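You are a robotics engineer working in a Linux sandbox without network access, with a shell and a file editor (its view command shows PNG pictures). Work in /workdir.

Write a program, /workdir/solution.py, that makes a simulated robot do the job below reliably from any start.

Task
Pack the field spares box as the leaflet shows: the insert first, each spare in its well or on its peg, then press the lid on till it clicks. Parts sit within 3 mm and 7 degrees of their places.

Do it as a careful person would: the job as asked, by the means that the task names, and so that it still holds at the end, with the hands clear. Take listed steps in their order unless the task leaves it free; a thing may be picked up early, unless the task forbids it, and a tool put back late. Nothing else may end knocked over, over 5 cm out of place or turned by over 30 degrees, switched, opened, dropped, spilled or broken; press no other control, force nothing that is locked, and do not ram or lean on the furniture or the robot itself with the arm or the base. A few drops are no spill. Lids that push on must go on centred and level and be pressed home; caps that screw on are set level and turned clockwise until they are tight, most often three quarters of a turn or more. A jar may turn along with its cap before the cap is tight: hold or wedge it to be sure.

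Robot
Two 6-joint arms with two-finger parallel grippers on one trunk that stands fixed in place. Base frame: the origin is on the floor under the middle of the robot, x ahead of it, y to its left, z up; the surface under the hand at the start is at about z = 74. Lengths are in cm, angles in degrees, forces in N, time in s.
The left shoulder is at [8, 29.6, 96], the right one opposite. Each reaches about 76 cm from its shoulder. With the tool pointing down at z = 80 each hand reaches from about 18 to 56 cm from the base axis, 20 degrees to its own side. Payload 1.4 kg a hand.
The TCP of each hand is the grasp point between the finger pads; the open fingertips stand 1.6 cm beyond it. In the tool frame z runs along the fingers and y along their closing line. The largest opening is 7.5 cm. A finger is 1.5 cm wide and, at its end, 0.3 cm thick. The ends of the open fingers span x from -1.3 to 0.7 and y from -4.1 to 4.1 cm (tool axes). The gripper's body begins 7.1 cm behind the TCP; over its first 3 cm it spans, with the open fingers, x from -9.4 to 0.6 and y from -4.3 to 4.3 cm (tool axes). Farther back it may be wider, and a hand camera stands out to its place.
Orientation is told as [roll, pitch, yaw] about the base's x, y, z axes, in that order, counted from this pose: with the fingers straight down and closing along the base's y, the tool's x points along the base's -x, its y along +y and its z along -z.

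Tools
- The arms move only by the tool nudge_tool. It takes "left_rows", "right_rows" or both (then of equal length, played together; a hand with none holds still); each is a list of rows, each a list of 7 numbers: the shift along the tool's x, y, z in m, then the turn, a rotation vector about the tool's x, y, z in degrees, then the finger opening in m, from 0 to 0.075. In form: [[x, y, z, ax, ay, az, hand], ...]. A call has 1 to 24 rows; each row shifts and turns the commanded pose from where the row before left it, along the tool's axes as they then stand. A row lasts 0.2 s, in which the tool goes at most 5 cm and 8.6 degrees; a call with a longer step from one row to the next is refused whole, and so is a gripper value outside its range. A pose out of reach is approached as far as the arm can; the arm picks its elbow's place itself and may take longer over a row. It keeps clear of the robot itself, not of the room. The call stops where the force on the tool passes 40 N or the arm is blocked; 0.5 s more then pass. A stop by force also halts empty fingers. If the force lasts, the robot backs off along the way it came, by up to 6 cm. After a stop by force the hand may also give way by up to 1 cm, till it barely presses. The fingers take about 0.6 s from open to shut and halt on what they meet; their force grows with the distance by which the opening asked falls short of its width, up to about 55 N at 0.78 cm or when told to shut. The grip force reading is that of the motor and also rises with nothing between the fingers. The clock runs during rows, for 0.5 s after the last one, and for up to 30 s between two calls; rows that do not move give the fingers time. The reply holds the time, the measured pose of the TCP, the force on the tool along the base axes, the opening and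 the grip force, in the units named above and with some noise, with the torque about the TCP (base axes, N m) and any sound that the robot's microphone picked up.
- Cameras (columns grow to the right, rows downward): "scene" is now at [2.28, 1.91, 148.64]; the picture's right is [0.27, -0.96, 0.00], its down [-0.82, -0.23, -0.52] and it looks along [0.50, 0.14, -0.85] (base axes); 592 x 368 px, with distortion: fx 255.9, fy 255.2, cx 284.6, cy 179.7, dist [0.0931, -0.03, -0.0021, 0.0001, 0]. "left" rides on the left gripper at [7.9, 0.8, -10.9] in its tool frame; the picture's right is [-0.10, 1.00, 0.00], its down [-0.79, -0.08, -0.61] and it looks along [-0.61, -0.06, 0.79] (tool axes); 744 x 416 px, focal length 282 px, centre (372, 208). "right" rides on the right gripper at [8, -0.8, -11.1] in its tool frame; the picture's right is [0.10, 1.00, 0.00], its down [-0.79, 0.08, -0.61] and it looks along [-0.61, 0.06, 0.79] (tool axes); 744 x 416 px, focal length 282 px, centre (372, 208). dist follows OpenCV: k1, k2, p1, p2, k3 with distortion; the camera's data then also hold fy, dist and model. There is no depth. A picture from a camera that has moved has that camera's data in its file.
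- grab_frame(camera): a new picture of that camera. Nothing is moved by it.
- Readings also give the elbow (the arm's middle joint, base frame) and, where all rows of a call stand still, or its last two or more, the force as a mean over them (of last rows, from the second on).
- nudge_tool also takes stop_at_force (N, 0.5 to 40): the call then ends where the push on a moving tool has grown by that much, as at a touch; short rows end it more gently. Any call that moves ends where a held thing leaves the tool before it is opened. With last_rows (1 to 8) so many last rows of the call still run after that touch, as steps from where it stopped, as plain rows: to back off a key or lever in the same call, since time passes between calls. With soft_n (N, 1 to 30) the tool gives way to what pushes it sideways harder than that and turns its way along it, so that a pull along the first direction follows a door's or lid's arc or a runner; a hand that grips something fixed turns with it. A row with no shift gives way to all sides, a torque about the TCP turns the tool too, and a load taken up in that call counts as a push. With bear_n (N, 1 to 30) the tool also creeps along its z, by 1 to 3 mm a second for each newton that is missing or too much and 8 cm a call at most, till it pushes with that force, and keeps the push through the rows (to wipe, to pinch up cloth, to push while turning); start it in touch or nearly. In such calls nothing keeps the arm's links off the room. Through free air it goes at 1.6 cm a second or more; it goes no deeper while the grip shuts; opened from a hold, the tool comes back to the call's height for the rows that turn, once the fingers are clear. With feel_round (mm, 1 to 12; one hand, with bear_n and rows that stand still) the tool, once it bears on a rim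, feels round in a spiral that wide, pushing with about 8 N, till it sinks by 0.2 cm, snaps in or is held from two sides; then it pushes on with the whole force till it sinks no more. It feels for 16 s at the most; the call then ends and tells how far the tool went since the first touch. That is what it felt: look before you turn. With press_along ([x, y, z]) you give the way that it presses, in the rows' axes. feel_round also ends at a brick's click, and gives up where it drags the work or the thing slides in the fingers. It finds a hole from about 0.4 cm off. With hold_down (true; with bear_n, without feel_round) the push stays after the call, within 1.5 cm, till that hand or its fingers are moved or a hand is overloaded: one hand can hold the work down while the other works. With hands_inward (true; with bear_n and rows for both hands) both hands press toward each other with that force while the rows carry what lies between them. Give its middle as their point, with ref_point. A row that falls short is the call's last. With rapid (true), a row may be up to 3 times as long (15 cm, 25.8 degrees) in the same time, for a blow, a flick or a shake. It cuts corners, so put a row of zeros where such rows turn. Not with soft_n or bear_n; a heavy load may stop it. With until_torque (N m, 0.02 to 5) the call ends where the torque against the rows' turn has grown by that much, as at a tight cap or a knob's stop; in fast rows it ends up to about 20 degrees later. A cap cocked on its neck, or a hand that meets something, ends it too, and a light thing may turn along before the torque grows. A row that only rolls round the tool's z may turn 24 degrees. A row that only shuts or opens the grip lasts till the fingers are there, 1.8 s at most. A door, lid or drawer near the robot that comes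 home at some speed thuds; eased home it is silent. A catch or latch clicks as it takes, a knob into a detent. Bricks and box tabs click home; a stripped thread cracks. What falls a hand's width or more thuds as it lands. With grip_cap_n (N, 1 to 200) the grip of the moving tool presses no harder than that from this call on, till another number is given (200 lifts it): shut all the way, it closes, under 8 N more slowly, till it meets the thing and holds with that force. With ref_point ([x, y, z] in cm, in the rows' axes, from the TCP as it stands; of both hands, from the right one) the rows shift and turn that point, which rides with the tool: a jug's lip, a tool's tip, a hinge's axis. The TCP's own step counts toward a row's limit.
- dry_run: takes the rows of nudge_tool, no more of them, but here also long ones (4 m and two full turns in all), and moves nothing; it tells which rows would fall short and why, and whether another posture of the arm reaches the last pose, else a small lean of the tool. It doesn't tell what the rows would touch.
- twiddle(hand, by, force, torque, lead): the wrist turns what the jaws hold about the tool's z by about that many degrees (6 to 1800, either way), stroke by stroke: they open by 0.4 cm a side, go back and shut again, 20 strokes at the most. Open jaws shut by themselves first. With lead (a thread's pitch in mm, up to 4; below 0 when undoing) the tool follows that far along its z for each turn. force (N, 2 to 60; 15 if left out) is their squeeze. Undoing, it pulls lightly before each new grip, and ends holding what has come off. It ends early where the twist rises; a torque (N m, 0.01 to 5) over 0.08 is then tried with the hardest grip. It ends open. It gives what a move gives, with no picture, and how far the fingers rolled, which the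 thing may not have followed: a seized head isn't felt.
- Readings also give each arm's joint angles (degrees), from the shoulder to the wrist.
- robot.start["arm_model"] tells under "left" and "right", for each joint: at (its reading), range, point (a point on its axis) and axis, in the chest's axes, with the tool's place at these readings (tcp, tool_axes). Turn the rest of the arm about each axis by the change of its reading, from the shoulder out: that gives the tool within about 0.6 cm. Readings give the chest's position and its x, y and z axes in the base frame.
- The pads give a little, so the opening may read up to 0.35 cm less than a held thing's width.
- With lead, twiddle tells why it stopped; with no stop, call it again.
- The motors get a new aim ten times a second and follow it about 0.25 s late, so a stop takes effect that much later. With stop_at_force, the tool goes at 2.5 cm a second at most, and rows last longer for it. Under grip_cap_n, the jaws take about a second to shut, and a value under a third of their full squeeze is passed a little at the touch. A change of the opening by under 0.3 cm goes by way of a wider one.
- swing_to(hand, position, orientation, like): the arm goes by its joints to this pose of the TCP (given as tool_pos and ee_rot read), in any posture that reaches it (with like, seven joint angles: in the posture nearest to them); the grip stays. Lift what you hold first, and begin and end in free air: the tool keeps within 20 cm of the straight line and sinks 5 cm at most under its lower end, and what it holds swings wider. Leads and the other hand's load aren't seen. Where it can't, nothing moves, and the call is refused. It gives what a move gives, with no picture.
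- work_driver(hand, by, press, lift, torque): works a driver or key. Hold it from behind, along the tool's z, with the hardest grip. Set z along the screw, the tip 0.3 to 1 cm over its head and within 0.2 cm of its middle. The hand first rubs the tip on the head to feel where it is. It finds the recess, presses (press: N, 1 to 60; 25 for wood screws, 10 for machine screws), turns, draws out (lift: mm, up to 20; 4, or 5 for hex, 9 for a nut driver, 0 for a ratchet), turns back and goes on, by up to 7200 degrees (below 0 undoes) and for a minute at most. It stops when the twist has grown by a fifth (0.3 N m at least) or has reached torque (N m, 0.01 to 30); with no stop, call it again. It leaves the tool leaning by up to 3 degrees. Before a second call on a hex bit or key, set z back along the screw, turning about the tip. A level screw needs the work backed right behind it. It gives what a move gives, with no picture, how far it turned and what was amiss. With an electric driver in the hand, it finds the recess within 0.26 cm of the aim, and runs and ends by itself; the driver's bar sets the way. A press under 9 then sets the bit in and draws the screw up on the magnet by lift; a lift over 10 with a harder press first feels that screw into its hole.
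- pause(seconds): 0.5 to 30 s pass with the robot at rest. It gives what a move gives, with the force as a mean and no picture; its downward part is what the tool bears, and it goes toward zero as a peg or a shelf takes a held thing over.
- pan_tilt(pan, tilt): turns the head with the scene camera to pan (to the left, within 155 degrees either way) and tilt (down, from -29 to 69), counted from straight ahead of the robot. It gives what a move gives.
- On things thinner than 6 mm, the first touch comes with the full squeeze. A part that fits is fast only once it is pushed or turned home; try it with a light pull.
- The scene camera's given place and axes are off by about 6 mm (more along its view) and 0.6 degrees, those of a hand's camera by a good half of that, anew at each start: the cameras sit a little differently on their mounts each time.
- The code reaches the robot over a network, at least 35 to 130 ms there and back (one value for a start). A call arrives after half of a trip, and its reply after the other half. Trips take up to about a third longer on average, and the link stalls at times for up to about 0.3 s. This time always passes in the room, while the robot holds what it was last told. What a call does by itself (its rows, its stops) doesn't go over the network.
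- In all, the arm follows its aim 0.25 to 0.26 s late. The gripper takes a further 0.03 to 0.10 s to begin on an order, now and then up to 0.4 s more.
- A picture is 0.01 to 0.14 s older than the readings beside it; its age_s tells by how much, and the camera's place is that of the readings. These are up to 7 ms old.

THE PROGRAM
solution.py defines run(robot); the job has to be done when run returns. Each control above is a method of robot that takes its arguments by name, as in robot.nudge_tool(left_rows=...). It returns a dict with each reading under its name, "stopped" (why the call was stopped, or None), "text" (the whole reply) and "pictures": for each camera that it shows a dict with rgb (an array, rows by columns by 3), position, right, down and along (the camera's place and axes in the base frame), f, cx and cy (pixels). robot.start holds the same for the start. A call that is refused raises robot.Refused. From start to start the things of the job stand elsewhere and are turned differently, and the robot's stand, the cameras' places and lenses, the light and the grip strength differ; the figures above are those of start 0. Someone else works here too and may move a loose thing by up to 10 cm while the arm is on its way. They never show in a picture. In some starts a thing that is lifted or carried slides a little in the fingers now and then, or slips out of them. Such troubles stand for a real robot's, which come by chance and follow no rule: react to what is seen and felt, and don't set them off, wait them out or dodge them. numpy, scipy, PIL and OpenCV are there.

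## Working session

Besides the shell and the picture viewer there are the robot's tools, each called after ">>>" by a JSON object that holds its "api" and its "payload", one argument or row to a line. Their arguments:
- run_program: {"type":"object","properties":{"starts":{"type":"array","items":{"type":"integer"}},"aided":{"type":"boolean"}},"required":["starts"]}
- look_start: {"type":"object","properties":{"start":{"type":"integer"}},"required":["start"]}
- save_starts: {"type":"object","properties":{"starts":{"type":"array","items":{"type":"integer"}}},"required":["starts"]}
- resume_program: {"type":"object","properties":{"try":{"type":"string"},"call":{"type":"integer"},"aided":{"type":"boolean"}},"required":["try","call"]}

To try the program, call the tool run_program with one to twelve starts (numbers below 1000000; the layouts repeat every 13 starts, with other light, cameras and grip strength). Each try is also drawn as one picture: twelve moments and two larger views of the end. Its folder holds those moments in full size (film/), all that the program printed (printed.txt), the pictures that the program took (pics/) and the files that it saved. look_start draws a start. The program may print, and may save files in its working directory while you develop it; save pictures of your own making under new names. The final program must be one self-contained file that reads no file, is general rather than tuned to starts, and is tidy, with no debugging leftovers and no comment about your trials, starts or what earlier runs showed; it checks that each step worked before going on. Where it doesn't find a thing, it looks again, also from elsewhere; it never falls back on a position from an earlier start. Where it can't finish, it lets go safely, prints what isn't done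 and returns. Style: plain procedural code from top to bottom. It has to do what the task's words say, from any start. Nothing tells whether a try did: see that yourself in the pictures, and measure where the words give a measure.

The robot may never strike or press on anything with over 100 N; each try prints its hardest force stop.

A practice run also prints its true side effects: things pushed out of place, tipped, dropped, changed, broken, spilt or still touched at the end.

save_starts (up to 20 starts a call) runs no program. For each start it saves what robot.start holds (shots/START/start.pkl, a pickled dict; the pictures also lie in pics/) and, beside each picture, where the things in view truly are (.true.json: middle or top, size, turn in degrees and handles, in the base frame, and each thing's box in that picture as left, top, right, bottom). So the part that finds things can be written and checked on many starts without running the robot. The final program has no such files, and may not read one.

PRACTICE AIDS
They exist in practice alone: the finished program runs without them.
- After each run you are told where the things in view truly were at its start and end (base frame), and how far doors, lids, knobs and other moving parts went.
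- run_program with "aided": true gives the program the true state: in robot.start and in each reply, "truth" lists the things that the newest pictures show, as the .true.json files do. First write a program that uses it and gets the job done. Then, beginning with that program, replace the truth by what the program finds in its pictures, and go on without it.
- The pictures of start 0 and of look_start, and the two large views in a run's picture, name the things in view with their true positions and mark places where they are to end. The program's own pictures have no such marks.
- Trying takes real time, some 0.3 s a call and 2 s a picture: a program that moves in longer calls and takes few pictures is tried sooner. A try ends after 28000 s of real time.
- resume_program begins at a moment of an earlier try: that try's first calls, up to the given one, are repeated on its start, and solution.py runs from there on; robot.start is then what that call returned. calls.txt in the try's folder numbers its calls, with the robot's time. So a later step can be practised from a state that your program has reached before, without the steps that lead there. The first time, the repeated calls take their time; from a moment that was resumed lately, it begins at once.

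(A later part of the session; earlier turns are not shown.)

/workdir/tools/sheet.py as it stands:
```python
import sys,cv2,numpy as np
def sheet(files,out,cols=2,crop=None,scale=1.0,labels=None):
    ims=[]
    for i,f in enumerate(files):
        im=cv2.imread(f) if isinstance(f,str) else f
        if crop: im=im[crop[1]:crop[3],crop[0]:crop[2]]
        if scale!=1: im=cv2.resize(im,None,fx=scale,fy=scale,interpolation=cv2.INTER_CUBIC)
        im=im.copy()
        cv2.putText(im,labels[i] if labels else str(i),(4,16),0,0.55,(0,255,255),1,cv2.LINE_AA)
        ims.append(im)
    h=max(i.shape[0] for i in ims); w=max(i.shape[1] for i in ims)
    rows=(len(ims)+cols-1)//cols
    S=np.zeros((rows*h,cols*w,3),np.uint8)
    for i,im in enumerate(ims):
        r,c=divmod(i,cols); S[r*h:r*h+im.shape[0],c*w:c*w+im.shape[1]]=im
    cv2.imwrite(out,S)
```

```bash
cd /workdir; cat > tools/kin0.py <<'E'
import numpy as np,pickle
from scipy.spatial.transform import Rotation as Rot
np.set_printoptions(precision=3,suppress=True,linewidth=150)
def fk(m,q):
    R=np.array(m['tool_axes']).T; p=np.array(m['tcp'],float)
    pts=[np.array(x,float) for x in m['point']]; ax=[np.array(x,float) for x in m['axis']]
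    for j in range(6,-1,-1):
        if j==2: continue
        a=ax[j]/np.linalg.norm(ax[j])
        D=Rot.from_rotvec(a*np.radians(q[j]-m['at'][j])).as_matrix()
        p=pts[j]+D@(p-pts[j]); R=D@R
        for k in range(j+1,7): pts[k]=pts[j]+D@(pts[k]-pts[j]); ax[k]=D@ax[k]
    return p,R,pts,ax
if __name__=='__main__':
  for s in (0,1,5):
    S=pickle.load(open(f'shots/{s}/start.pkl','rb'))
    for h in ('left','right'):
        m=S['arm_model'][h]
        p,R,pts,ax=fk(m,[0,0,0,90,90,90,0])
        print(h,p,R.ravel()); 
        if s==0: print(np.array(pts)); print(np.array(ax))
E
python3 tools/kin0.py
```

```text
left [28.108 30.003  8.369] [-1.  0. -0. -0.  1. -0.  0. -0. -1.]
[[ 6.    30.    -4.09 ]
 [ 8.004 29.999  0.   ]
 [ 8.004 29.999  0.   ]
 [ 8.005 29.998 26.397]
 [32.502 29.997 32.392]
 [36.454 29.998 24.997]
 [32.5   29.997 21.471]]
[[ 0.  0. -1.]
 [-0.  1.  0.]
 [ 0.  0.  0.]
 [-0.  1. -0.]
 [-0.  1. -0.]
 [ 1.  0. -0.]
 [ 0.  0.  1.]]
right [ 28.104 -30.003   8.374] [-1.  0.  0.  0.  1.  0. -0.  0. -1.]
[[  6.    -30.     -4.09 ]
 [  7.998 -30.002   0.   ]
 [  7.998 -30.002   0.   ]
 [  8.001 -30.003  26.396]
 [ 32.504 -30.     32.406]
 [ 36.454 -29.999  24.999]
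 [ 32.499 -30.     21.473]]
[[ 0.  0.  1.]
 [ 0.  1.  0.]
 [ 0.  0.  0.]
 [ 0.  1.  0.]
 [ 0.  1.  0.]
 [-1.  0. -0.]
 [ 0.  0. -1.]]
left [28.097 30.     8.374] [-1. -0. -0. -0.  1. -0. -0. -0. -1.]
right [ 28.095 -30.003   8.364] [-1.  0. -0.  0.  1.  0.  0.  0. -1.]
left [28.104 30.004  8.367] [-1. -0.  0. -0.  1.  0. -0.  0. -1.]
right [ 28.1   -30.004   8.371] [-1.  0. -0.  0.  1. -0. -0. -0. -1.]
```

```bash
cd /workdir; cat > tools/kin.py <<'E'
import numpy as np
from scipy.spatial.transform import Rotation as Rot
np.set_printoptions(precision=2,suppress=True,linewidth=170)
R0=np.diag([-1.,1,-1])
def Rx(a): return Rot.from_euler('x',a,degrees=True).as_matrix()
def Ry(a): return Rot.from_euler('y',a,degrees=True).as_matrix()
def Rz(a): return Rot.from_euler('z',a,degrees=True).as_matrix()
def ik(hand,p,R):
    s=1 if hand=='left' else -1
    W=p-16.63*R[:,2]-4.4*R[:,0]-np.array([6,30*s,96])
    az=np.degrees(np.arctan2(W[1],W[0]))
    M=Rz(-az)@R@R0
    th,a5,a6=Rot.from_matrix(M).as_euler('YXZ',degrees=True)
    r=np.hypot(W[0],W[1])-2+7.4*np.sin(np.radians(th)); z=W[2]+7.4*np.cos(np.radians(th))
    d=np.hypot(r,z); L1,L2=26.4,np.hypot(24.5,6)
    c=(d*d-L1*L1-L2*L2)/(2*L1*L2)
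    if abs(c)>1: return None,L1+L2-d
    e=np.degrees(np.arccos(c))
    q1=np.degrees(np.arctan2(r,z)-np.arctan2(L2*np.sin(np.radians(e)),L1+L2*np.cos(np.radians(e))))
    q3=e+np.degrees(np.arctan2(6,24.5)); q4=180+th-q1-q3
    return np.array([-s*az,q1,0,q3,q4,90+s*a5,s*a6]),L1+L2-d
LIM=np.array([[-148,173],[-88,118],[-1,1],[2,175],[-88,88],[2,178],[-118,118]])
def ok(hand,p,R,m=3,slack=0.5):
    q,sl=ik(hand,p,R)
    if q is None or sl<slack: return False
    q=q.copy()
    return bool(np.all((q>=LIM[:,0]+m)|(np.arange(7)==2)) and np.all((q<=LIM[:,1]-m)|(np.arange(7)==2)))
if __name__=='__main__':
    for h,p,e in (('left',[32.01, 23.56, 96.61],[-0.1, -0.9, -0.4]),('right',[29.38, -40.9, 96.38],[0.2, 1.3, -0.6])):
        print(ik(h,np.array(p),Rot.from_euler('xyz',e,degrees=True).as_matrix()@R0))
    # max radial reach for yaw (rel. radial) and pitch about the closing line; + = camera down
    print('yaw  '+' '.join(f'{t:5d}' for t in range(-70,61,10)))
    for yaw in range(0,181,10):
        row=[]
        for t in range(-70,61,10):
            R=Rz(yaw)@Ry(-t)@R0
            rs=[r for r in np.arange(20,80,0.5) if ok('left',np.array([6+r,30,75.8]),R)]
            row.append(max(rs) if rs else 0)
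        print(f'{yaw:4d} '+' '.join(f'{x:5.1f}' for x in row))
E
python3 tools/kin.py
```

```text
(array([12.06,  7.68,  0.  , 99.39, 72.03, 90.08, 11.66]), np.float64(13.74560244554435))
(array([-21.35,   7.06,   0.  , 101.01,  73.22,  90.27, -20.75]), np.float64(14.246677315353303))
yaw    -70   -60   -50   -40   -30   -20   -10     0    10    20    30    40    50    60
   0   0.0  20.0  24.5  29.5  34.5  40.0  44.5  48.5  52.5  57.0  61.0  65.0  68.5  71.5
  10   0.0  20.0  24.5  29.5  35.0  40.0  44.5  48.5  52.5  56.5  61.0  65.0  68.0  71.0
  20   0.0  20.5  25.5  30.5  35.5  40.5  44.5  48.5  52.5  56.5  60.5  64.0  67.5  70.5
  30   0.0  21.5  26.5  31.5  36.5  41.5  45.5  49.0  52.5  56.5  60.0  63.5  66.5  69.0
  40   0.0  23.0  28.5  33.5  38.0  42.5  46.0  49.5  52.5  56.0  59.0  62.0  65.0  67.0
  50  20.0  25.5  30.5  35.5  40.0  44.0  47.0  50.0  52.5  55.5  58.0  60.5  62.5  65.0
  60  22.5  28.5  34.0  38.5  42.5  45.5  48.0  50.5  52.5  54.5  56.5  58.5  60.0  61.5
  70  26.0  32.5  38.0  42.0  45.0  47.5  49.5  51.0  52.5  54.0  55.0  56.0  57.0  57.5
  80  31.0  38.0  42.5  46.0  47.5  49.5  50.5  52.0  52.5  53.5  53.5  54.0  53.5  53.0
  90  38.5  44.5  47.5  49.0  50.5  51.5  52.0  52.5  52.5  52.5  52.0  51.5  50.0   0.0
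 100  48.0  50.5  52.0  53.0  53.5  53.5  53.5  53.5  52.5  52.0  50.5  49.0   0.0   0.0
 110  55.5  56.0  56.5  56.5  56.5  56.0  55.0  54.0  53.0  51.0   0.0   0.0   0.0   0.0
 120  47.0  55.5  61.0  60.0  59.5  58.0  56.5  45.5   0.0   0.0   0.0   0.0   0.0   0.0
 130  32.5  35.5  37.5  38.0  36.0  31.5  24.5   0.0   0.0   0.0   0.0   0.0   0.0   0.0
 140  25.5  26.5  27.0  26.0  23.5  20.0   0.0   0.0   0.0   0.0   0.0   0.0   0.0   0.0
 150  21.0  22.0   0.0   0.0   0.0   0.0   0.0   0.0   0.0   0.0   0.0   0.0   0.0   0.0
 160   0.0   0.0   0.0   0.0   0.0   0.0   0.0   0.0   0.0   0.0   0.0   0.0   0.0   0.0
 170   0.0   0.0   0.0   0.0   0.0   0.0   0.0   0.0   0.0   0.0   0.0   0.0   0.0   0.0
 180   0.0   0.0   0.0   0.0   0.0   0.0   0.0   0.0   0.0   0.0   0.0   0.0   0.0   0.0
```

```bash
cd /workdir; cat > tools/exlib.py <<'E'
import numpy as np, pickle, time, cv2, os
from scipy.spatial.transform import Rotation as Rot
np.set_printoptions(precision=2,suppress=True,linewidth=170)
R0=np.diag([-1.,1,-1])
def Rx(a): return Rot.from_euler('x',a,degrees=True).as_matrix()
def Ry(a): return Rot.from_euler('y',a,degrees=True).as_matrix()
def Rz(a): return Rot.from_euler('z',a,degrees=True).as_matrix()
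def ori(yaw,t,roll=0): return Rz(yaw)@Ry(-t)@R0@Rz(roll)
def pose(r,h): return np.array(r[h+'_tool_pos']),Rot.from_euler('xyz',r[h+'_ee_rot'],degrees=True).as_matrix()@R0
def eul(R): return Rot.from_matrix(R@R0).as_euler('xyz',degrees=True).tolist()
LOG=[]
def keep(tag,r):
    LOG.append((tag,r)); return r
def dump():
    pickle.dump(LOG,open('log.pkl','wb'))
def rows_to(p,R,p2,R2,g,step=3.0,ang=7.0):
    rv=Rot.from_matrix(R.T@R2).as_rotvec()
    n=int(max(1,np.ceil(np.linalg.norm(p2-p)/step),np.ceil(np.degrees(np.linalg.norm(rv))/ang)))
    rows=[];Rc=R
    for i in range(n):
        d=Rc.T@(p2-p)/n/100
        rows.append([*d,*np.degrees(rv/n),g]); Rc=Rc@Rot.from_rotvec(rv/n).as_matrix()
    return [[float(x) for x in r] for r in rows]
E
cat > ex1.py <<'E'
def run(robot):
    r=keep('start',robot.start)
    print(os.getcwd(), os.listdir('.'))
    def go(h,p,R,tag,g=0.075):
        nonlocal r
        p=np.array(p,float)
        rows=rows_to(*pose(r,h),p,R,g)
        for i in range(0,len(rows),24):
            t=time.time()
            r=robot.nudge_tool(**{h+'_rows':rows[i:i+24]})
        a,b=pose(r,h)
        print(tag,'err',a-p,np.degrees(Rot.from_matrix(b@R.T).as_rotvec()),r['stopped'],list(r['pictures']),round(time.time()-t,2),r['clock'],r[h+'_wrist_force'])
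        t=time.time()
        g=robot.grab_frame(camera=h); keep(tag,g)
        print('   grab',round(time.time()-t,2),[k for k in g.keys()] if tag=='a' else '')
    go('left',[44,45,90],ori(0,-10),'a')
    print(r['text'])
    go('left',[47,44.5,84],ori(0,-15),'ins1')
    go('left',[46,44.5,84],ori(90,-15),'ins2')
    go('left',[50,50,84],ori(90,-30),'ins3')
    go('left',[58,44.5,86],ori(0,20),'lid1')
    go('left',[62,44.5,81],ori(0,30),'lid2')
    go('left',[50,30,95],ori(0,20),'mid')
    go('left',[50,15,88],ori(-15,0),'box1')
    go('left',[66,15,92],ori(-10,40),'leaf1')
    go('left',[73,24,96],ori(0,55),'leaf2')
    go('left',[72,14,96],ori(-10,55),'leaf3')
    go('left',[72,14,88],ori(-10,55),'leaf4')
    go('left',[73,24,88],ori(0,55),'leaf5')
    go('left',[40,15,95],ori(0,0),'show')
    go('right',[40,-8,100],ori(75,45),'see1')
    go('right',[34,-2,100],ori(80,45),'see2')
    dump()
E
cat tools/exlib.py ex1.py > solution.py
```

```text
(no output)
```

>>> {"api": "run_program", "payload": {
  "starts": [1],
  "aided": true
}}

```text
start 1: the program ran to its end; ended at 29 s after 32 calls; force stops 0; side effects: none; picture: runs/003_start1/film.png
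truly, at the start (base frame, cm): field spares box middle [54.1, 15.2, 76.9], turned 177.0 degrees; moulded insert middle [51.0, 44.5, 76.4], turned -90.0 degrees; starter cord reel middle [45.6, 26.3, 75.5], turned 80.0 degrees; fuel filter middle [38.9, 26.3, 75.8], turned 1.0 degrees; fuel filter middle [41.9, -15.3, 75.8], turned -98.0 degrees; mixing oil shot middle [53.3, -23.3, 76.0], turned -173.0 degrees; gear grease pot middle [62.9, -10.3, 76.0], turned 8.0 degrees; fuel primer middle [54.1, -9.2, 75.9], turned -64.0 degrees; rim sprocket middle [40.6, 1.8, 74.6], turned 12.0 degrees; long cover nut middle [33.6, -5.4, 74.8], turned 55.0 degrees; long cover nut middle [70.6, 2.7, 74.8], turned -105.0 degrees; spares box lid middle [64.9, 44.5, 75.7], turned -90.0 degrees; orange t-shirt middle [53.1, 67.4, 77.6], its own corners (two of the hem, then the upper outer ends) [[45.3, 72.0, 74.6], [62.2, 72.7, 74.7], [58.3, 68.7, 74.6], [50.5, 66.8, 74.5]], the middle of its top edge [62.0, 63.9, 75.7], 18% lying open; lid tray middle [58.0, 44.5, 74.6], turned -90.0 degrees
truly, at the end (base frame, cm): field spares box middle [54.1, 15.2, 76.9], turned 177.0 degrees; moulded insert middle [51.0, 44.5, 76.4], turned -90.0 degrees; starter cord reel middle [45.6, 26.3, 75.5], turned 80.0 degrees; fuel filter middle [38.9, 26.3, 75.8], turned 1.0 degrees; fuel filter middle [41.9, -15.3, 75.8], turned -98.0 degrees; mixing oil shot middle [53.3, -23.3, 76.0], turned -173.0 degrees; gear grease pot middle [62.9, -10.3, 76.0], turned 8.0 degrees; fuel primer middle [54.1, -9.2, 75.9], turned -64.0 degrees; rim sprocket middle [40.6, 1.8, 74.6], turned 12.0 degrees; long cover nut middle [33.6, -5.4, 74.8], turned 55.0 degrees; long cover nut middle [70.6, 2.7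, 74.8], turned -105.0 degrees; spares box lid middle [64.9, 44.5, 75.7], turned -90.0 degrees; picking tray middle [54.5, -7.5, 74.6], turned -90.0 degrees; lid tray middle [58.0, 44.5, 74.6], turned -90.0 degrees; field spares leaflet middle [83.0, 18.0, 87.3], turned -90.0 degrees
24] [-0.42 -2.9  -0.74] None [] 1.3 2.3 [-4.9, -1.9, -1.0]
   grab 1.06 ['stopped', 'text', 'taken', 'truth', 'pictures']
clock: 2.3
left_tool_pos: [44.01, 45.16, 90.24]
left_ee_rot: [-0.4, 7.1, -0.8]
left_wrist_force: [-4.9, -1.9, -1.0]
left_moment: [-0.01, -0.08, -0.04]
left_grip_width: 7.5
left_gripper_force: 0.1
left_joint angles: [-18.9, 51.3, 0.0, 50.0, 85.4, 92.0, -19.5]
left_elbow: [27.4, 37.3, 112.52]
left hand out of reach, approached as far as the arm can: row 8 (row 8: joint 4 at its end (1 is at the shoulder); short by 0.6 cm and 0.0 degrees)
right_tool_pos: [28.38, -42.68, 99.17]
right_ee_rot: [-0.4, 1.8, -0.6]
right_wrist_force: [0.3, -0.2, 0.2]
right_moment: [-0.01, 0.0, 0.0]
right_grip_width: 7.5
right_gripper_force: 0.0
right_joint angles: [-24.8, 6.6, 0.0, 95.3, 79.6, 91.1, -24.2]
right_elbow: [10.6, -32.07, 122.19]
left joints allow a turn about the tool's z of: [100.0, -140.0]
chest position: [-0.01, -0.0, 96.0]
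chest axes: [[1.0, 0.0, 0.0], [0.0, 1.0, 0.0], [0.0, 0.0, 1.0]]
head pan, tilt: [7.2, 60.5]
ins1 err [-3.08  0.5   5.26] [-0.5  -5.8  -0.19] None [] 0.65 3.2 [-6.2, -2.3, -0.6]
   grab 0.92 
ins2 err [-2.    0.3   4.97] [  4.85  -3.79 -84.01] None [] 0.76 4.4 [-5.1, -2.2, 0.0]
   grab 0.84 
ins3 err [-6.   -5.12  4.84] [ 17.12 -14.62 -82.27] None [] 0.56 5.3 [-5.5, -1.4, -1.6]
   grab 1.13 
lid1 err [-1.37  0.39  0.16] [-0.17  2.9   2.77] None [] 1.19 7.1 [-4.0, -1.7, 0.5]
   grab 1.02 
lid2 err [0.77 0.13 0.62] [ 0.17 -1.4   0.1 ] None [] 0.89 8.5 [0.0, 0.1, 0.6]
   grab 1.54 
mid err [ 1.11 -0.04 -2.16] [-1.15 -1.58 -2.63] None [] 1.12 10.8 [4.0, -0.6, 0.3]
   grab 1.32 
box1 err [-0.12 -0.1   0.7 ] [-0.72 -1.57  0.4 ] None [] 1.01 12.7 [-6.3, 1.7, -2.3]
   grab 0.93 
leaf1 err [-1.74  0.16 -3.1 ] [1.33 6.77 0.52] None [] 1.24 14.9 [0.9, 0.1, -0.9]
   grab 1.13 
leaf2 err [-0.13  0.12  2.38] [-0.6  -2.   -0.01] None [] 1.28 16.6 [-3.2, 0.5, 0.1]
   grab 1.27 
leaf3 err [0.8 0.4 1.7] [-0.44 -3.88  0.94] None [] 1.09 18.1 [0.8, 0.1, -0.2]
   grab 0.9 
leaf4 err [-1.2   0.65 -4.42] [2.07 5.82 0.56] None [] 0.91 19.6 [5.8, -1.0, -1.8]
   grab 0.96 
leaf5 err [ 0.35 -0.64  0.52] [ 0.32 -1.01 -1.51] None [] 1.06 21.2 [5.9, -0.7, -0.2]
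   grab 1.01 
show err [1.23 0.2  0.13] [-0.61 -3.8  -0.42] None [] 1.91 24.3 [2.9, -1.2, 0.9]
   grab 1.49 
see1 err [-0.72 -1.01 -0.29] [-1.56  1.43 -1.5 ] None [] 2.17 27.8 [-3.3, -0.5, -1.2]
   grab 1.2 
see2 err [ 0.43  0.69 -0.34] [0.89 0.5  2.84] None [] 0.91 29.1 [2.9, 2.0, 0.8]
   grab 1.21
```

```bash
cd /workdir; ls runs/003_start1 runs/003_start1/pics | head -70; head -c 1500 runs/003_start1/calls.txt; head -3 runs/003_start1/printed.txt; python3 - <<'E'
import pickle,sys
sys.path.insert(0,'tools')
from sheet import *
L=pickle.load(open('runs/003_start1/log.pkl','rb'))
print(L[1][1]['text'], L[1][1]['taken'])
D={t:r for t,r in L}
def im(t): return list(D[t]['pictures'].values())[0]['rgb'][:,:,::-1]
def rot(t): return im(t)[::-1,::-1]
sheet([rot(t) for t in ['leaf2','leaf3','leaf4','leaf5']],'view/a.png',2,scale=1.3)
sheet([rot(t) for t in ['a','ins1','lid1','lid2','mid','box1','see1','see2']],'view/b.png',2,scale=1.2)
E
```

```text
runs/003_start1:
calls.txt
film
film.png
log.pkl
pics
printed.txt
solution.py

runs/003_start1/pics:
000_left.json
000_left.png
000_right.json
000_right.png
000_scene.json
000_scene.png
002_left.json
002_left.png
004_left.json
004_left.png
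006_left.json
006_left.png
009_left.json
009_left.png
011_left.json
011_left.png
013_left.json
013_left.png
016_left.json
016_left.png
018_left.json
018_left.png
020_left.json
020_left.png
023_left.json
023_left.png
025_left.json
025_left.png
027_left.json
027_left.png
029_left.json
029_left.png
032_left.json
032_left.png
034_right.json
034_right.png
036_right.json
036_right.png
1 2.3 s nudge_tool
2 2.4 s grab_frame
3 3.2 s nudge_tool
4 3.3 s grab_frame
5 4.4 s nudge_tool
6 4.5 s grab_frame
7 5.3 s nudge_tool
8 5.4 s grab_frame
9 7.1 s nudge_tool
10 7.2 s grab_frame
11 8.5 s nudge_tool
12 8.6 s grab_frame
13 10.8 s nudge_tool
14 10.9 s grab_frame
15 12.7 s nudge_tool
16 12.8 s grab_frame
17 14.9 s nudge_tool
18 15.0 s grab_frame
19 16.6 s nudge_tool
20 16.7 s grab_frame
21 18.1 s nudge_tool
22 18.2 s grab_frame
23 19.6 s nudge_tool
24 19.7 s grab_frame
25 21.2 s nudge_tool
26 21.3 s grab_frame
27 24.3 s nudge_tool
28 24.4 s grab_frame
29 27.8 s nudge_tool
30 27.9 s grab_frame
31 29.1 s nudge_tool
32 29.2 s grab_frame
/workdir/runs/003_start1 ['.link', 'solution.py', 'printed.txt', 'pics']
a err [0.01 0.16 0.24] [-0.42 -2.9  -0.74] None [] 1.3 2.3 [-4.9, -1.9, -1.0]
   grab 1.06 ['stopped', 'text', 'taken', 'truth', 'pictures']
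taken 
```

View /workdir/view/a.png

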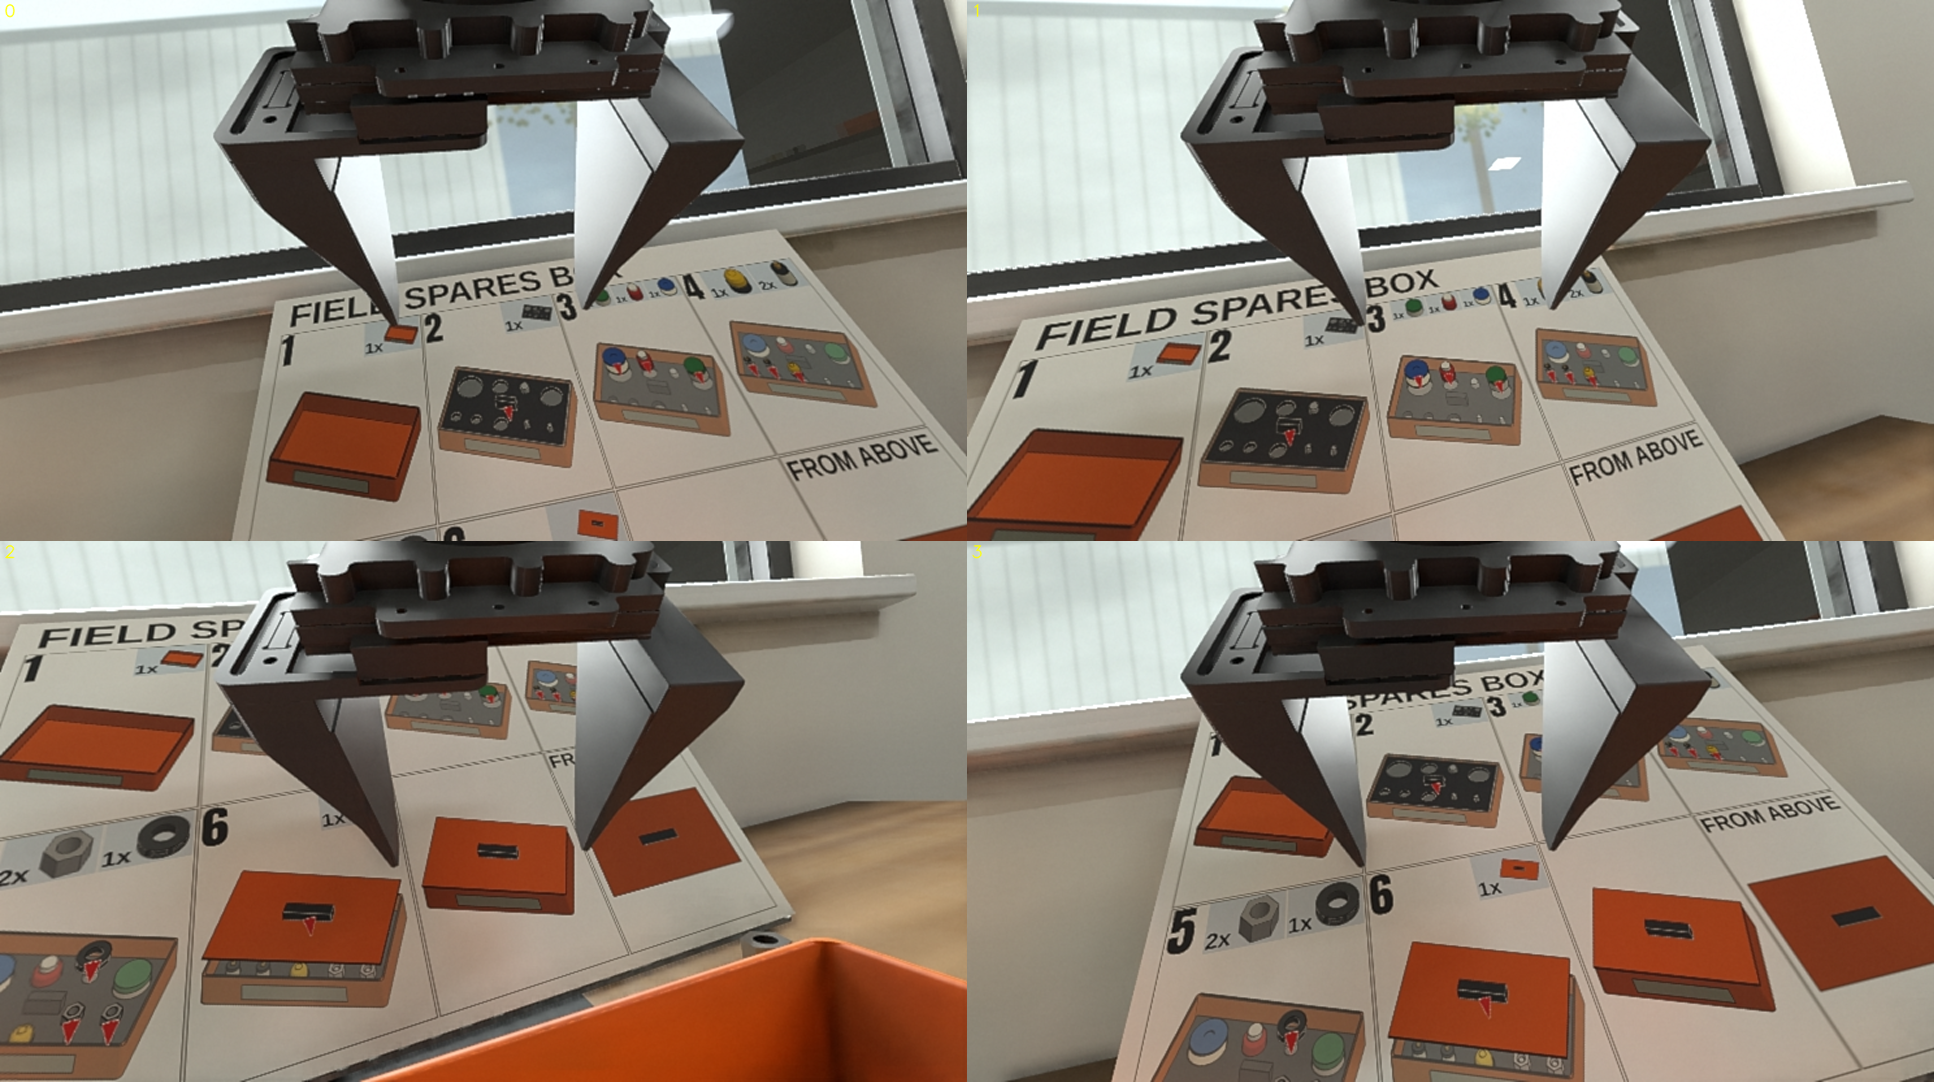

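View /workdir/view/b.png

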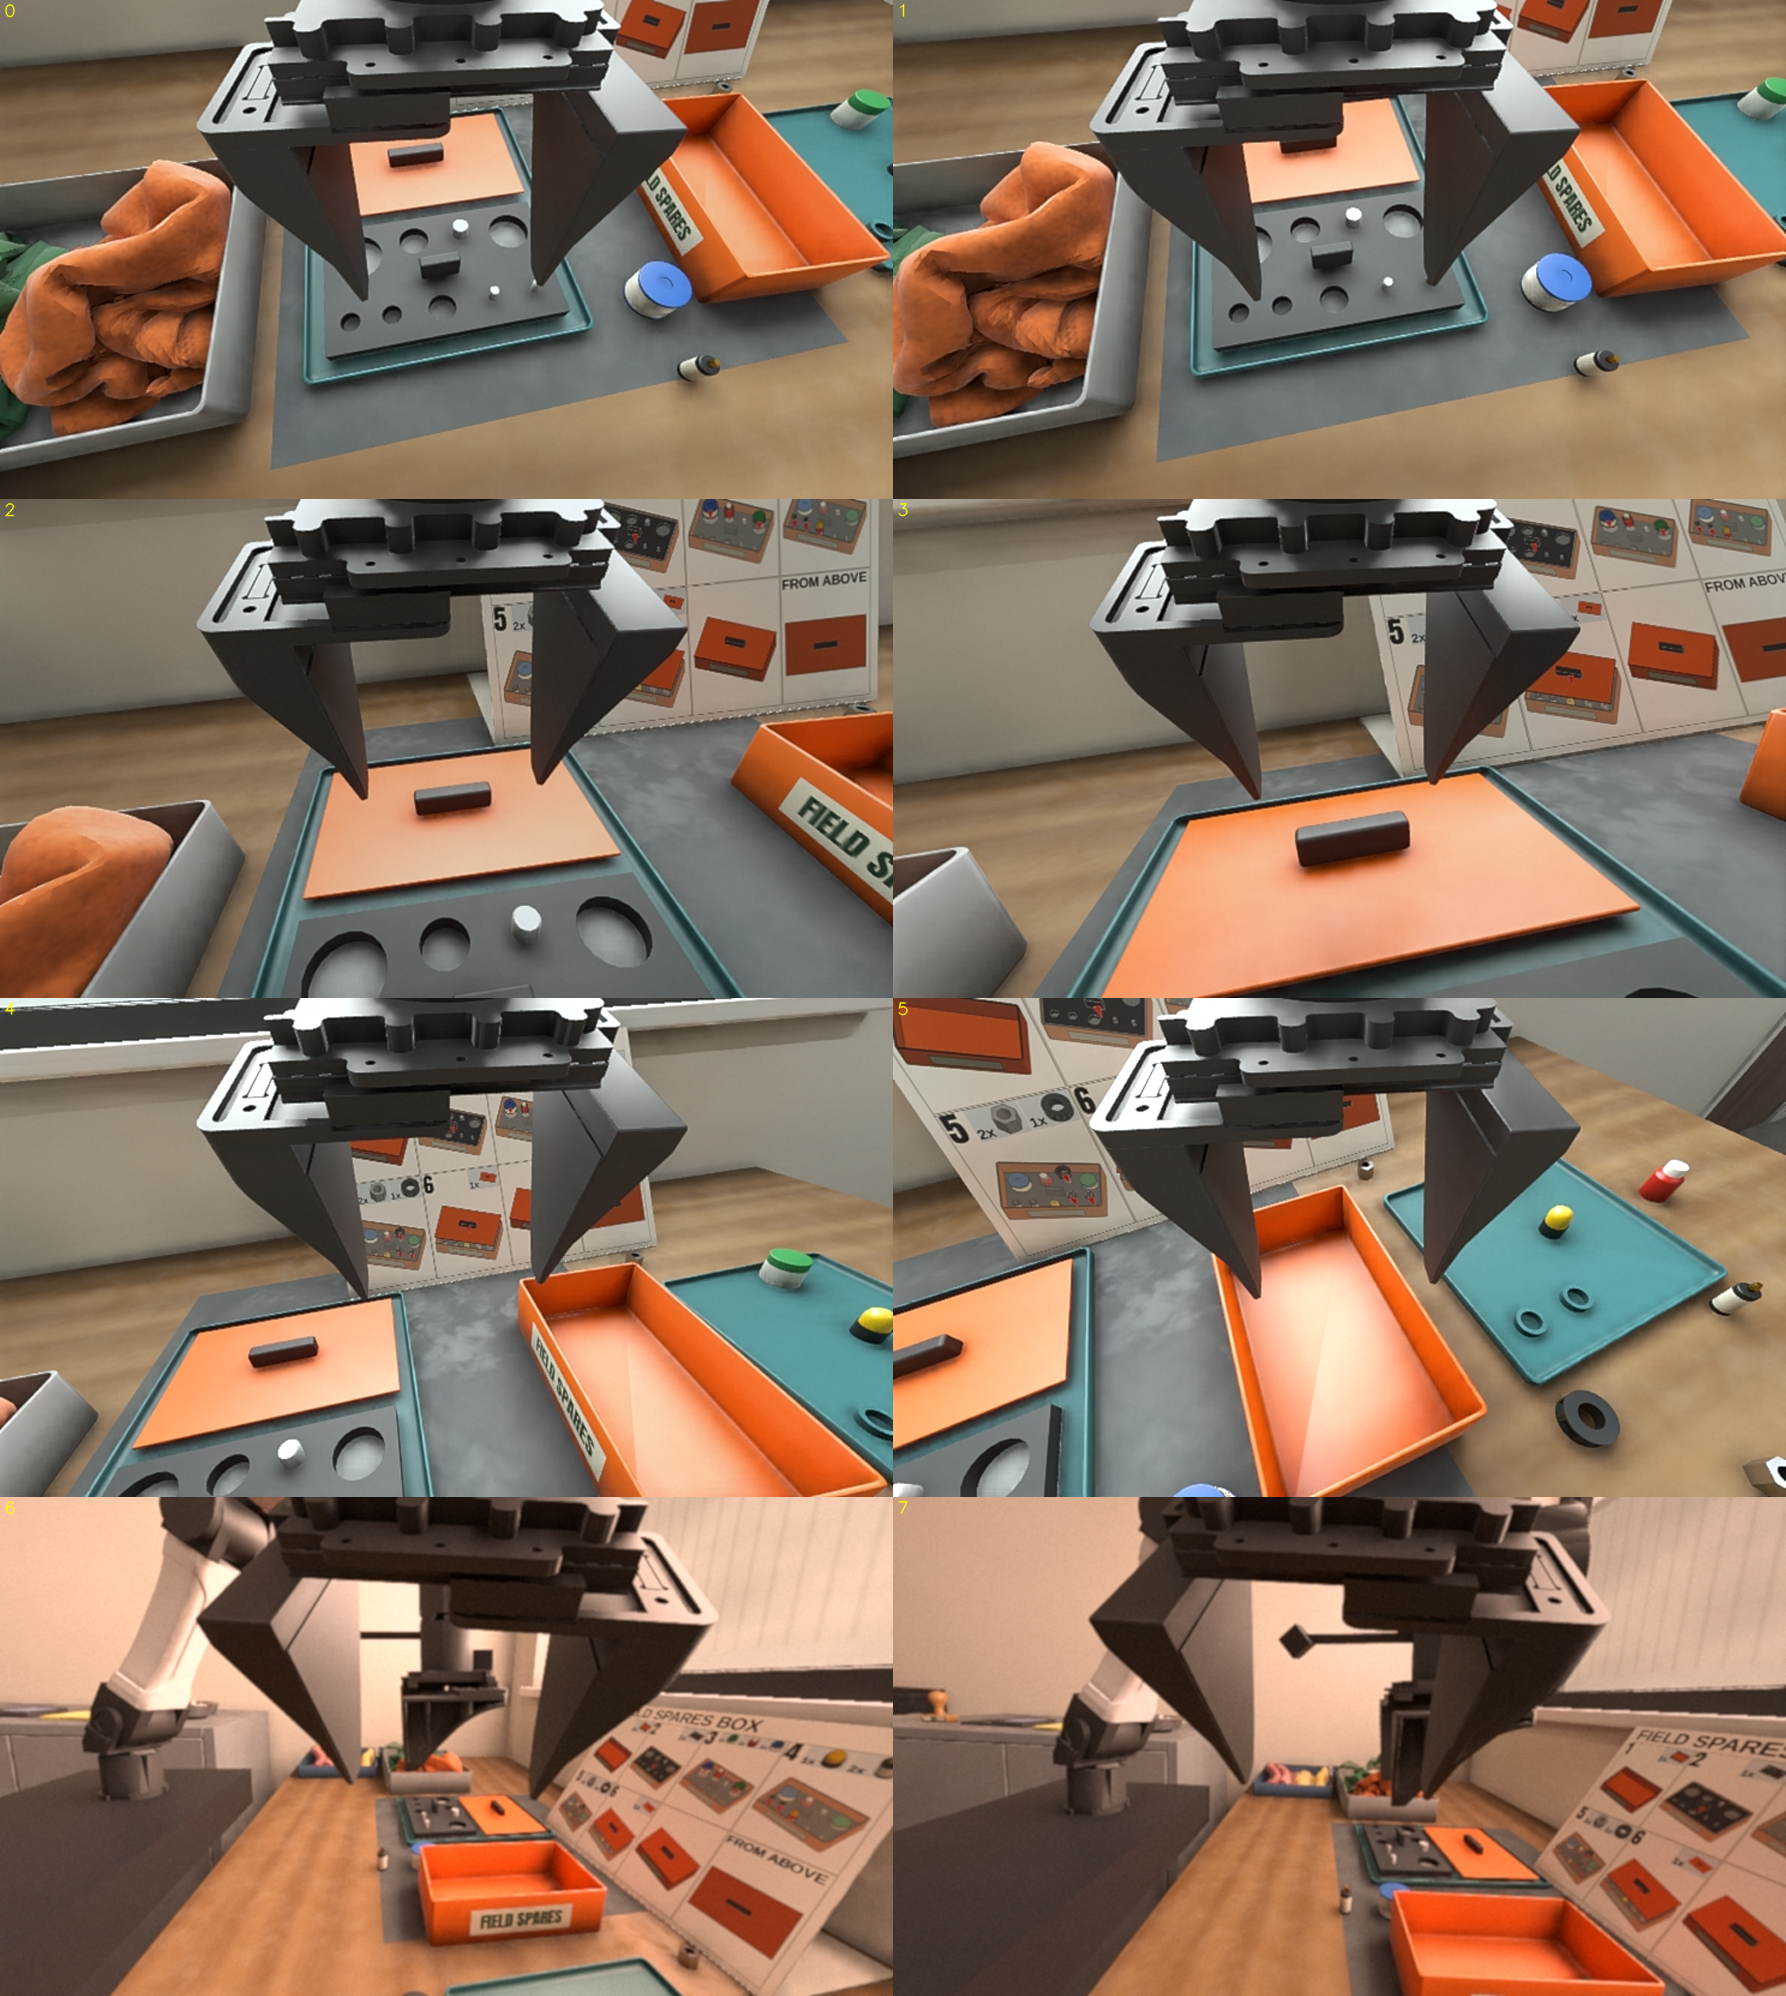

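```bash
cd /workdir; cat >> tools/exlib.py <<'E'
def ik(hand,p,R):
    s=1 if hand=='left' else -1
    W=p-16.63*R[:,2]-4.4*R[:,0]-np.array([6,30*s,96])
    az=np.degrees(np.arctan2(W[1],W[0]))
    M=Rz(-az)@R@R0
    th,a5,a6=Rot.from_matrix(M).as_euler('YXZ',degrees=True)
    r=np.hypot(W[0],W[1])-2+7.4*np.sin(np.radians(th)); z=W[2]+7.4*np.cos(np.radians(th))
    d=np.hypot(r,z); L1,L2=26.4,np.hypot(24.5,6)
    c=(d*d-L1*L1-L2*L2)/(2*L1*L2)
    if abs(c)>1: return None,L1+L2-d
    e=np.degrees(np.arccos(c))
    q1=np.degrees(np.arctan2(r,z)-np.arctan2(L2*np.sin(np.radians(e)),L1+L2*np.cos(np.radians(e))))
    q3=e+np.degrees(np.arctan2(6,24.5)); q4=180+th-q1-q3
    return np.array([-s*az,q1,0,q3,q4,90+s*a5,s*a6]),L1+L2-d
LIM=np.array([[-148,173],[-88,118],[-9,9],[2,175],[-88,88],[2,178],[-118,118]])
def ok(hand,p,R,m=4,slack=0.5):
    q,sl=ik(hand,np.array(p,float),R)
    if q is None or sl<slack: return False
    return bool(np.all(q>=LIM[:,0]+m) and np.all(q<=LIM[:,1]-m))
class Ex:
    def __init__(s,robot):
        s.robot=robot; s.r=keep('start',robot.start); s.cmd={h:pose(s.r,h) for h in ('left','right')}; s.g={'left':0.075,'right':0.075}
    def go(s,h,p,R,g=None,step=3.0,ang=7.0,still=0,**kw):
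        p=np.array(p,float)
        if g is not None: s.g[h]=g
        if not ok(h,p,R): print('NOT REACHABLE',h,p,ik(h,p,R)); return False
        rows=rows_to(*s.cmd[h],p,R,s.g[h],step,ang)+[[0,0,0,0,0,0,s.g[h]]]*still
        for i in range(0,len(rows),24):
            s.r=s.robot.nudge_tool(**{h+'_rows':rows[i:i+24]},**kw)
            if 'out of reach' in s.r['text'] or s.r['stopped']: print('!!',s.r['stopped'],[l for l in s.r['text'].split('\n') if 'reach' in l])
        s.cmd[h]=(p,R); return True
    def err(s,h):
        a,b=pose(s.r,h); p,R=s.cmd[h]
        return np.r_[a-p,np.degrees(Rot.from_matrix(b@R.T).as_rotvec())]
    def qerr(s,h): return np.delete(np.array(s.r[h+'_joint angles'])-ik(h,*s.cmd[h])[0],2)
    def snap(s,cam,tag):
        g=s.robot.grab_frame(camera=cam); d=dict(s.r); d.update(g); d['cmd']=dict(s.cmd); keep(tag,d); return d
E
cat > ex2.py <<'E'
def run(robot):
    e=Ex(robot); h='left'
    p0=np.array([50,25,88.]); R=ori(0,20)
    e.go(h,p0,R); print('arrive',e.err(h),e.qerr(h))
    e.r=robot.pause(seconds=1.0); print('pause',e.err(h),e.qerr(h))
    e.r=robot.pause(seconds=3.0); print('pause',e.err(h),e.qerr(h))
    for ax in range(3):
        for d in (0.2,0.4,0.6,0.8,1.0,1.5,1.3,1.1,0.9,0.7,0.5,0.3,0):
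            p=p0.copy(); p[ax]+=d
            e.go(h,p,R); print(ax,d,pose(e.r,h)[0]-p0,e.err(h)[3:],e.qerr(h),e.r[h+'_wrist_force'])
    dump()
E
cat tools/exlib.py ex2.py > solution.py
```

```text
(no output)
```

>>> {"api": "run_program", "payload": {
  "starts": [1]
}}

```text
start 1: the program ran to its end; ended at 40 s after 42 calls; force stops 0; side effects: none; picture: runs/004_start1/film.png
truly, at the start (base frame, cm): field spares box middle [54.1, 15.2, 76.9], turned 177.0 degrees; moulded insert middle [51.0, 44.5, 76.4], turned -90.0 degrees; starter cord reel middle [45.6, 26.3, 75.5], turned 80.0 degrees; fuel filter middle [38.9, 26.3, 75.8], turned 1.0 degrees; fuel filter middle [41.9, -15.3, 75.8], turned -98.0 degrees; mixing oil shot middle [53.3, -23.3, 76.0], turned -173.0 degrees; gear grease pot middle [62.9, -10.3, 76.0], turned 8.0 degrees; fuel primer middle [54.1, -9.2, 75.9], turned -64.0 degrees; rim sprocket middle [40.6, 1.8, 74.6], turned 12.0 degrees; long cover nut middle [33.6, -5.4, 74.8], turned 55.0 degrees; long cover nut middle [70.6, 2.7, 74.8], turned -105.0 degrees; spares box lid middle [64.9, 44.5, 75.7], turned -90.0 degrees; orange t-shirt middle [53.1, 67.4, 77.6], its own corners (two of the hem, then the upper outer ends) [[45.3, 72.0, 74.6], [62.2, 72.7, 74.7], [58.3, 68.7, 74.6], [50.5, 66.8, 74.5]], the middle of its top edge [62.0, 63.9, 75.7], 18% lying open; lid tray middle [58.0, 44.5, 74.6], turned -90.0 degrees
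truly, at the end (base frame, cm): field spares box middle [54.1, 15.2, 76.9], turned 177.0 degrees; moulded insert middle [51.0, 44.5, 76.4], turned -90.0 degrees; starter cord reel middle [45.6, 26.3, 75.5], turned 80.0 degrees; fuel filter middle [38.9, 26.3, 75.8], turned 1.0 degrees; fuel filter middle [41.9, -15.3, 75.8], turned -98.0 degrees; mixing oil shot middle [53.3, -23.3, 76.0], turned -173.0 degrees; gear grease pot middle [62.9, -10.3, 76.0], turned 8.0 degrees; fuel primer middle [54.1, -9.2, 75.9], turned -64.0 degrees; rim sprocket middle [40.6, 1.8, 74.6], turned 12.0 degrees; long cover nut middle [33.6, -5.4, 74.8], turned 55.0 degrees; long cover nut middle [70.6, 2.7, 74.8], turned -105.0 degrees; spares box lid middle [64.9, 44.5, 75.7], turned -90.0 degrees; lid tray middle [58.0, 44.5, 74.6], turned -90.0 degrees; field spares leaflet middle [83.0, 18.0, 87.3], turned -90.0 degrees; picking tray middle [54.5, -7.5, 74.6], turned -90.0 degrees; orange t-shirt middle [53.1, 67.4, 77.6], its own corners (two of the hem, then the upper outer ends) [[45.3, 72.0, 74.6], [62.2, 72.7, 74.7], [58.3, 68.7, 74.6], [50.5, 66.8, 74.5]], the middle of its top edge [62.0, 63.9, 75.7], 18% lying open
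5] [-0.27  2.1  -0.7 ] [ 0.21  1.82 -0.94  1.21 -0.71 -0.31] [3.1, -1.4, 0.8]
1 0.6 [-0.39  0.16 -1.08] [-0.27  2.3  -0.6 ] [ 0.38  1.87 -0.72  1.15 -0.62 -0.06] [3.9, -0.3, 0.6]
1 0.8 [-0.37  0.45 -1.11] [-0.28  2.3  -0.3 ] [ 0.35  1.92 -0.69  1.08 -0.53  0.19] [4.9, -0.5, -0.2]
1 1.0 [-0.33  0.62 -1.09] [-0.28  2.2  -0.1 ] [ 0.32  1.96 -0.76  1.02 -0.44  0.44] [3.7, -1.3, 0.3]
1 1.5 [-0.34  1.2  -1.16] [-0.2   2.3   0.24] [ 0.29  2.06 -0.82  1.09 -0.21  0.67] [3.5, -1.3, 0.7]
1 1.3 [-0.39  1.18 -1.17] [-0.19  2.3   0.14] [ 0.02  1.92 -0.66  0.96 -0.3   0.32] [3.1, -1.1, 0.7]
1 1.1 [-0.41  1.03 -1.16] [-0.19  2.3   0.04] [-0.05  1.88 -0.49  0.93 -0.39  0.17] [4.0, 0.2, 0.3]
1 0.9 [-0.44  0.96 -1.16] [-0.19  2.3  -0.06] [-0.22  1.84 -0.42  0.9  -0.48 -0.09] [2.3, -0.3, -0.1]
1 0.7 [-0.44  0.93 -1.16] [-0.19  2.3  -0.06] [-0.38  1.79 -0.35  0.86 -0.58 -0.34] [3.3, 0.6, -0.3]
1 0.5 [-0.45  0.69 -1.18] [-0.18  2.3  -0.36] [-0.35  1.65 -0.28  0.83 -0.57 -0.59] [2.0, -0.7, 0.6]
1 0.3 [-0.49  0.46 -1.15] [-0.18  2.3  -0.66] [-0.32  1.6  -0.2   0.79 -0.66 -0.74] [1.6, -0.2, -0.7]
1 0 [-0.5   0.2  -1.15] [-0.27  2.3  -0.8 ] [-0.42  1.52 -0.07  0.73 -0.79 -0.92] [2.0, -0.5, -0.3]
2 0.2 [-0.5   0.18 -1.14] [-0.27  2.3  -0.8 ] [-0.32  1.63  0.22  0.32 -0.79 -0.92] [1.1, 0.8, -2.0]
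2 0.4 [-0.49  0.17 -1.12] [-0.27  2.3  -0.8 ] [-0.32  1.74  0.51 -0.08 -0.79 -0.92] [2.0, 0.3, -0.8]
2 0.6 [-0.52  0.16 -1.08] [-0.27  2.2  -0.8 ] [-0.32  1.85  0.81 -0.49 -0.79 -0.82] [1.2, 1.6, -1.2]
2 0.8 [-0.51  0.15 -1.06] [-0.27  2.2  -0.8 ] [-0.32  1.86  1.12 -0.8  -0.79 -0.82] [0.6, 0.8, 0.0]
2 1.0 [-0.33  0.14 -0.89] [-0.27  1.9  -0.7 ] [-0.32  1.96  1.02 -1.11 -0.79 -0.82] [-0.8, 0.0, -1.2]
2 1.5 [-0.31  0.09 -0.55] [-0.27  2.   -0.7 ] [-0.32  2.2   1.11 -1.34 -0.79 -0.82] [0.8, 0.6, -2.1]
2 1.3 [-0.33  0.09 -0.51] [-0.27  2.1  -0.7 ] [-0.32  2.1   0.69 -0.72 -0.79 -0.82] [-1.1, 0.3, -1.5]
2 1.1 [-0.32  0.09 -0.5 ] [-0.27  2.1  -0.7 ] [-0.32  2.01  0.38 -0.31 -0.79 -0.82] [1.1, 0.4, -1.6]
2 0.9 [-0.3   0.09 -0.51] [-0.27  2.   -0.7 ] [-0.32  1.91  0.07 -0.   -0.79 -0.82] [1.4, 1.0, -1.3]
2 0.7 [-0.3   0.09 -0.52] [-0.27  2.   -0.7 ] [-0.32  1.8  -0.24  0.41 -0.79 -0.82] [2.7, 0.6, 0.8]
2 0.5 [-0.3   0.08 -0.51] [-0.27  2.   -0.7 ] [-0.32  1.6  -0.54  0.82 -0.79 -0.82] [3.1, 0.0, 0.1]
2 0.3 [-0.3   0.08 -0.52] [-0.27  2.   -0.7 ] [-0.32  1.49 -0.84  1.22 -0.79 -0.82] [2.9, -0.3, -0.1]
2 0 [-0.18  0.07 -0.57] [-0.27  1.7  -0.7 ] [-0.32  1.32 -1.07  1.33 -0.79 -0.82] [3.4, 0.0, 1.1]
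```

```bash
cd /workdir; head -19 runs/004_start1/printed.txt
```

```text
arrive [-0.89 -0.11  0.27 -0.55  1.21 -1.4 ] [-0.02 -1.08  0.83  1.33 -1.19 -1.22]
pause [-0.85 -0.09  0.28 -0.46  1.1  -0.97] [-0.02 -1.08  0.83  1.33 -0.89 -0.72]
pause [-0.82 -0.1   0.3  -0.46  1.1  -0.97] [-0.02 -0.98  0.73  1.33 -0.89 -0.72]
0 0.2 [-0.57 -0.12  0.37] [-0.47  0.8  -0.97] [ 0.01 -1.22  0.91  1.08 -0.88 -0.69] [-4.0, -0.6, 0.3]
0 0.4 [-0.28 -0.13  0.34] [-0.47  0.6  -0.97] [ 0.04 -1.16  0.9   0.83 -0.87 -0.66] [-4.4, 0.0, -0.4]
0 0.6 [-0.06 -0.13  0.35] [-0.47  0.5  -0.87] [-0.03 -1.3   1.1   0.58 -0.86 -0.63] [-4.3, 0.8, -0.9]
0 0.8 [ 0.26 -0.09  0.44] [-0.56  0.1  -0.9 ] [ 0.01 -1.34  1.2   0.32 -0.85 -0.6 ] [-3.0, -0.5, -0.6]
0 1.0 [ 0.55 -0.17  0.39] [-0.56  0.   -0.91] [ 0.04 -1.29  1.12  0.05 -0.84 -0.57] [-3.5, 1.0, -1.0]
0 1.5 [ 1.27 -0.19  0.51] [-0.66 -0.8  -0.84] [ 0.01 -1.51  1.32 -0.63 -0.82 -0.5 ] [-4.8, -0.1, -1.2]
0 1.3 [ 1.27 -0.21  0.49] [-0.66 -0.7  -0.84] [ 0.08 -0.96  0.59 -0.35 -0.83 -0.53] [-2.6, -0.4, -0.2]
0 1.1 [ 1.27 -0.28  0.51] [-0.66 -0.7  -0.84] [ 0.05 -0.61 -0.13 -0.08 -0.84 -0.56] [-1.3, 0.1, 0.9]
0 0.9 [ 1.27 -0.25  0.52] [-0.66 -0.8  -0.84] [ 0.02 -0.16 -0.84  0.18 -0.85 -0.59] [1.0, 0.1, 1.2]
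0 0.7 [ 1.08 -0.26  0.35] [-0.57 -0.4  -0.91] [-0.01  0.28 -1.15  0.45 -0.86 -0.61] [1.3, 0.2, -0.3]
0 0.5 [ 0.63 -0.2  -0.06] [-0.47  0.4  -0.87] [-0.04  0.72 -1.05  0.7  -0.87 -0.64] [2.9, 0.4, 0.6]
0 0.3 [ 0.24 -0.16 -0.41] [-0.46  1.1  -0.87] [-0.07  1.16 -0.94  0.96 -0.88 -0.67] [3.0, 0.2, 1.0]
0 0 [-0.31 -0.09 -0.89] [-0.36  2.1  -0.93] [-0.12  1.72 -0.87  1.23 -0.89 -0.72] [2.7, -0.9, -0.5]
1 0.2 [-0.31  0.01 -0.94] [-0.27  2.2  -0.7 ] [ 0.05  1.77 -0.86  1.17 -0.8  -0.47] [4.2, -0.8, -0.9]
1 0.4 [-0.3   0.05 -0.95] [-0.27  2.1  -0.7 ] [ 0.21  1.82 -0.94  1.21 -0.71 -0.31] [3.1, -1.4, 0.8]
1 0.6 [-0.39  0.16 -1.08] [-0.27  2.3  -0.6 ] [ 0.38  1.87 -0.72  1.15 -0.62 -0.06] [3.9, -0.3, 0.6]
```

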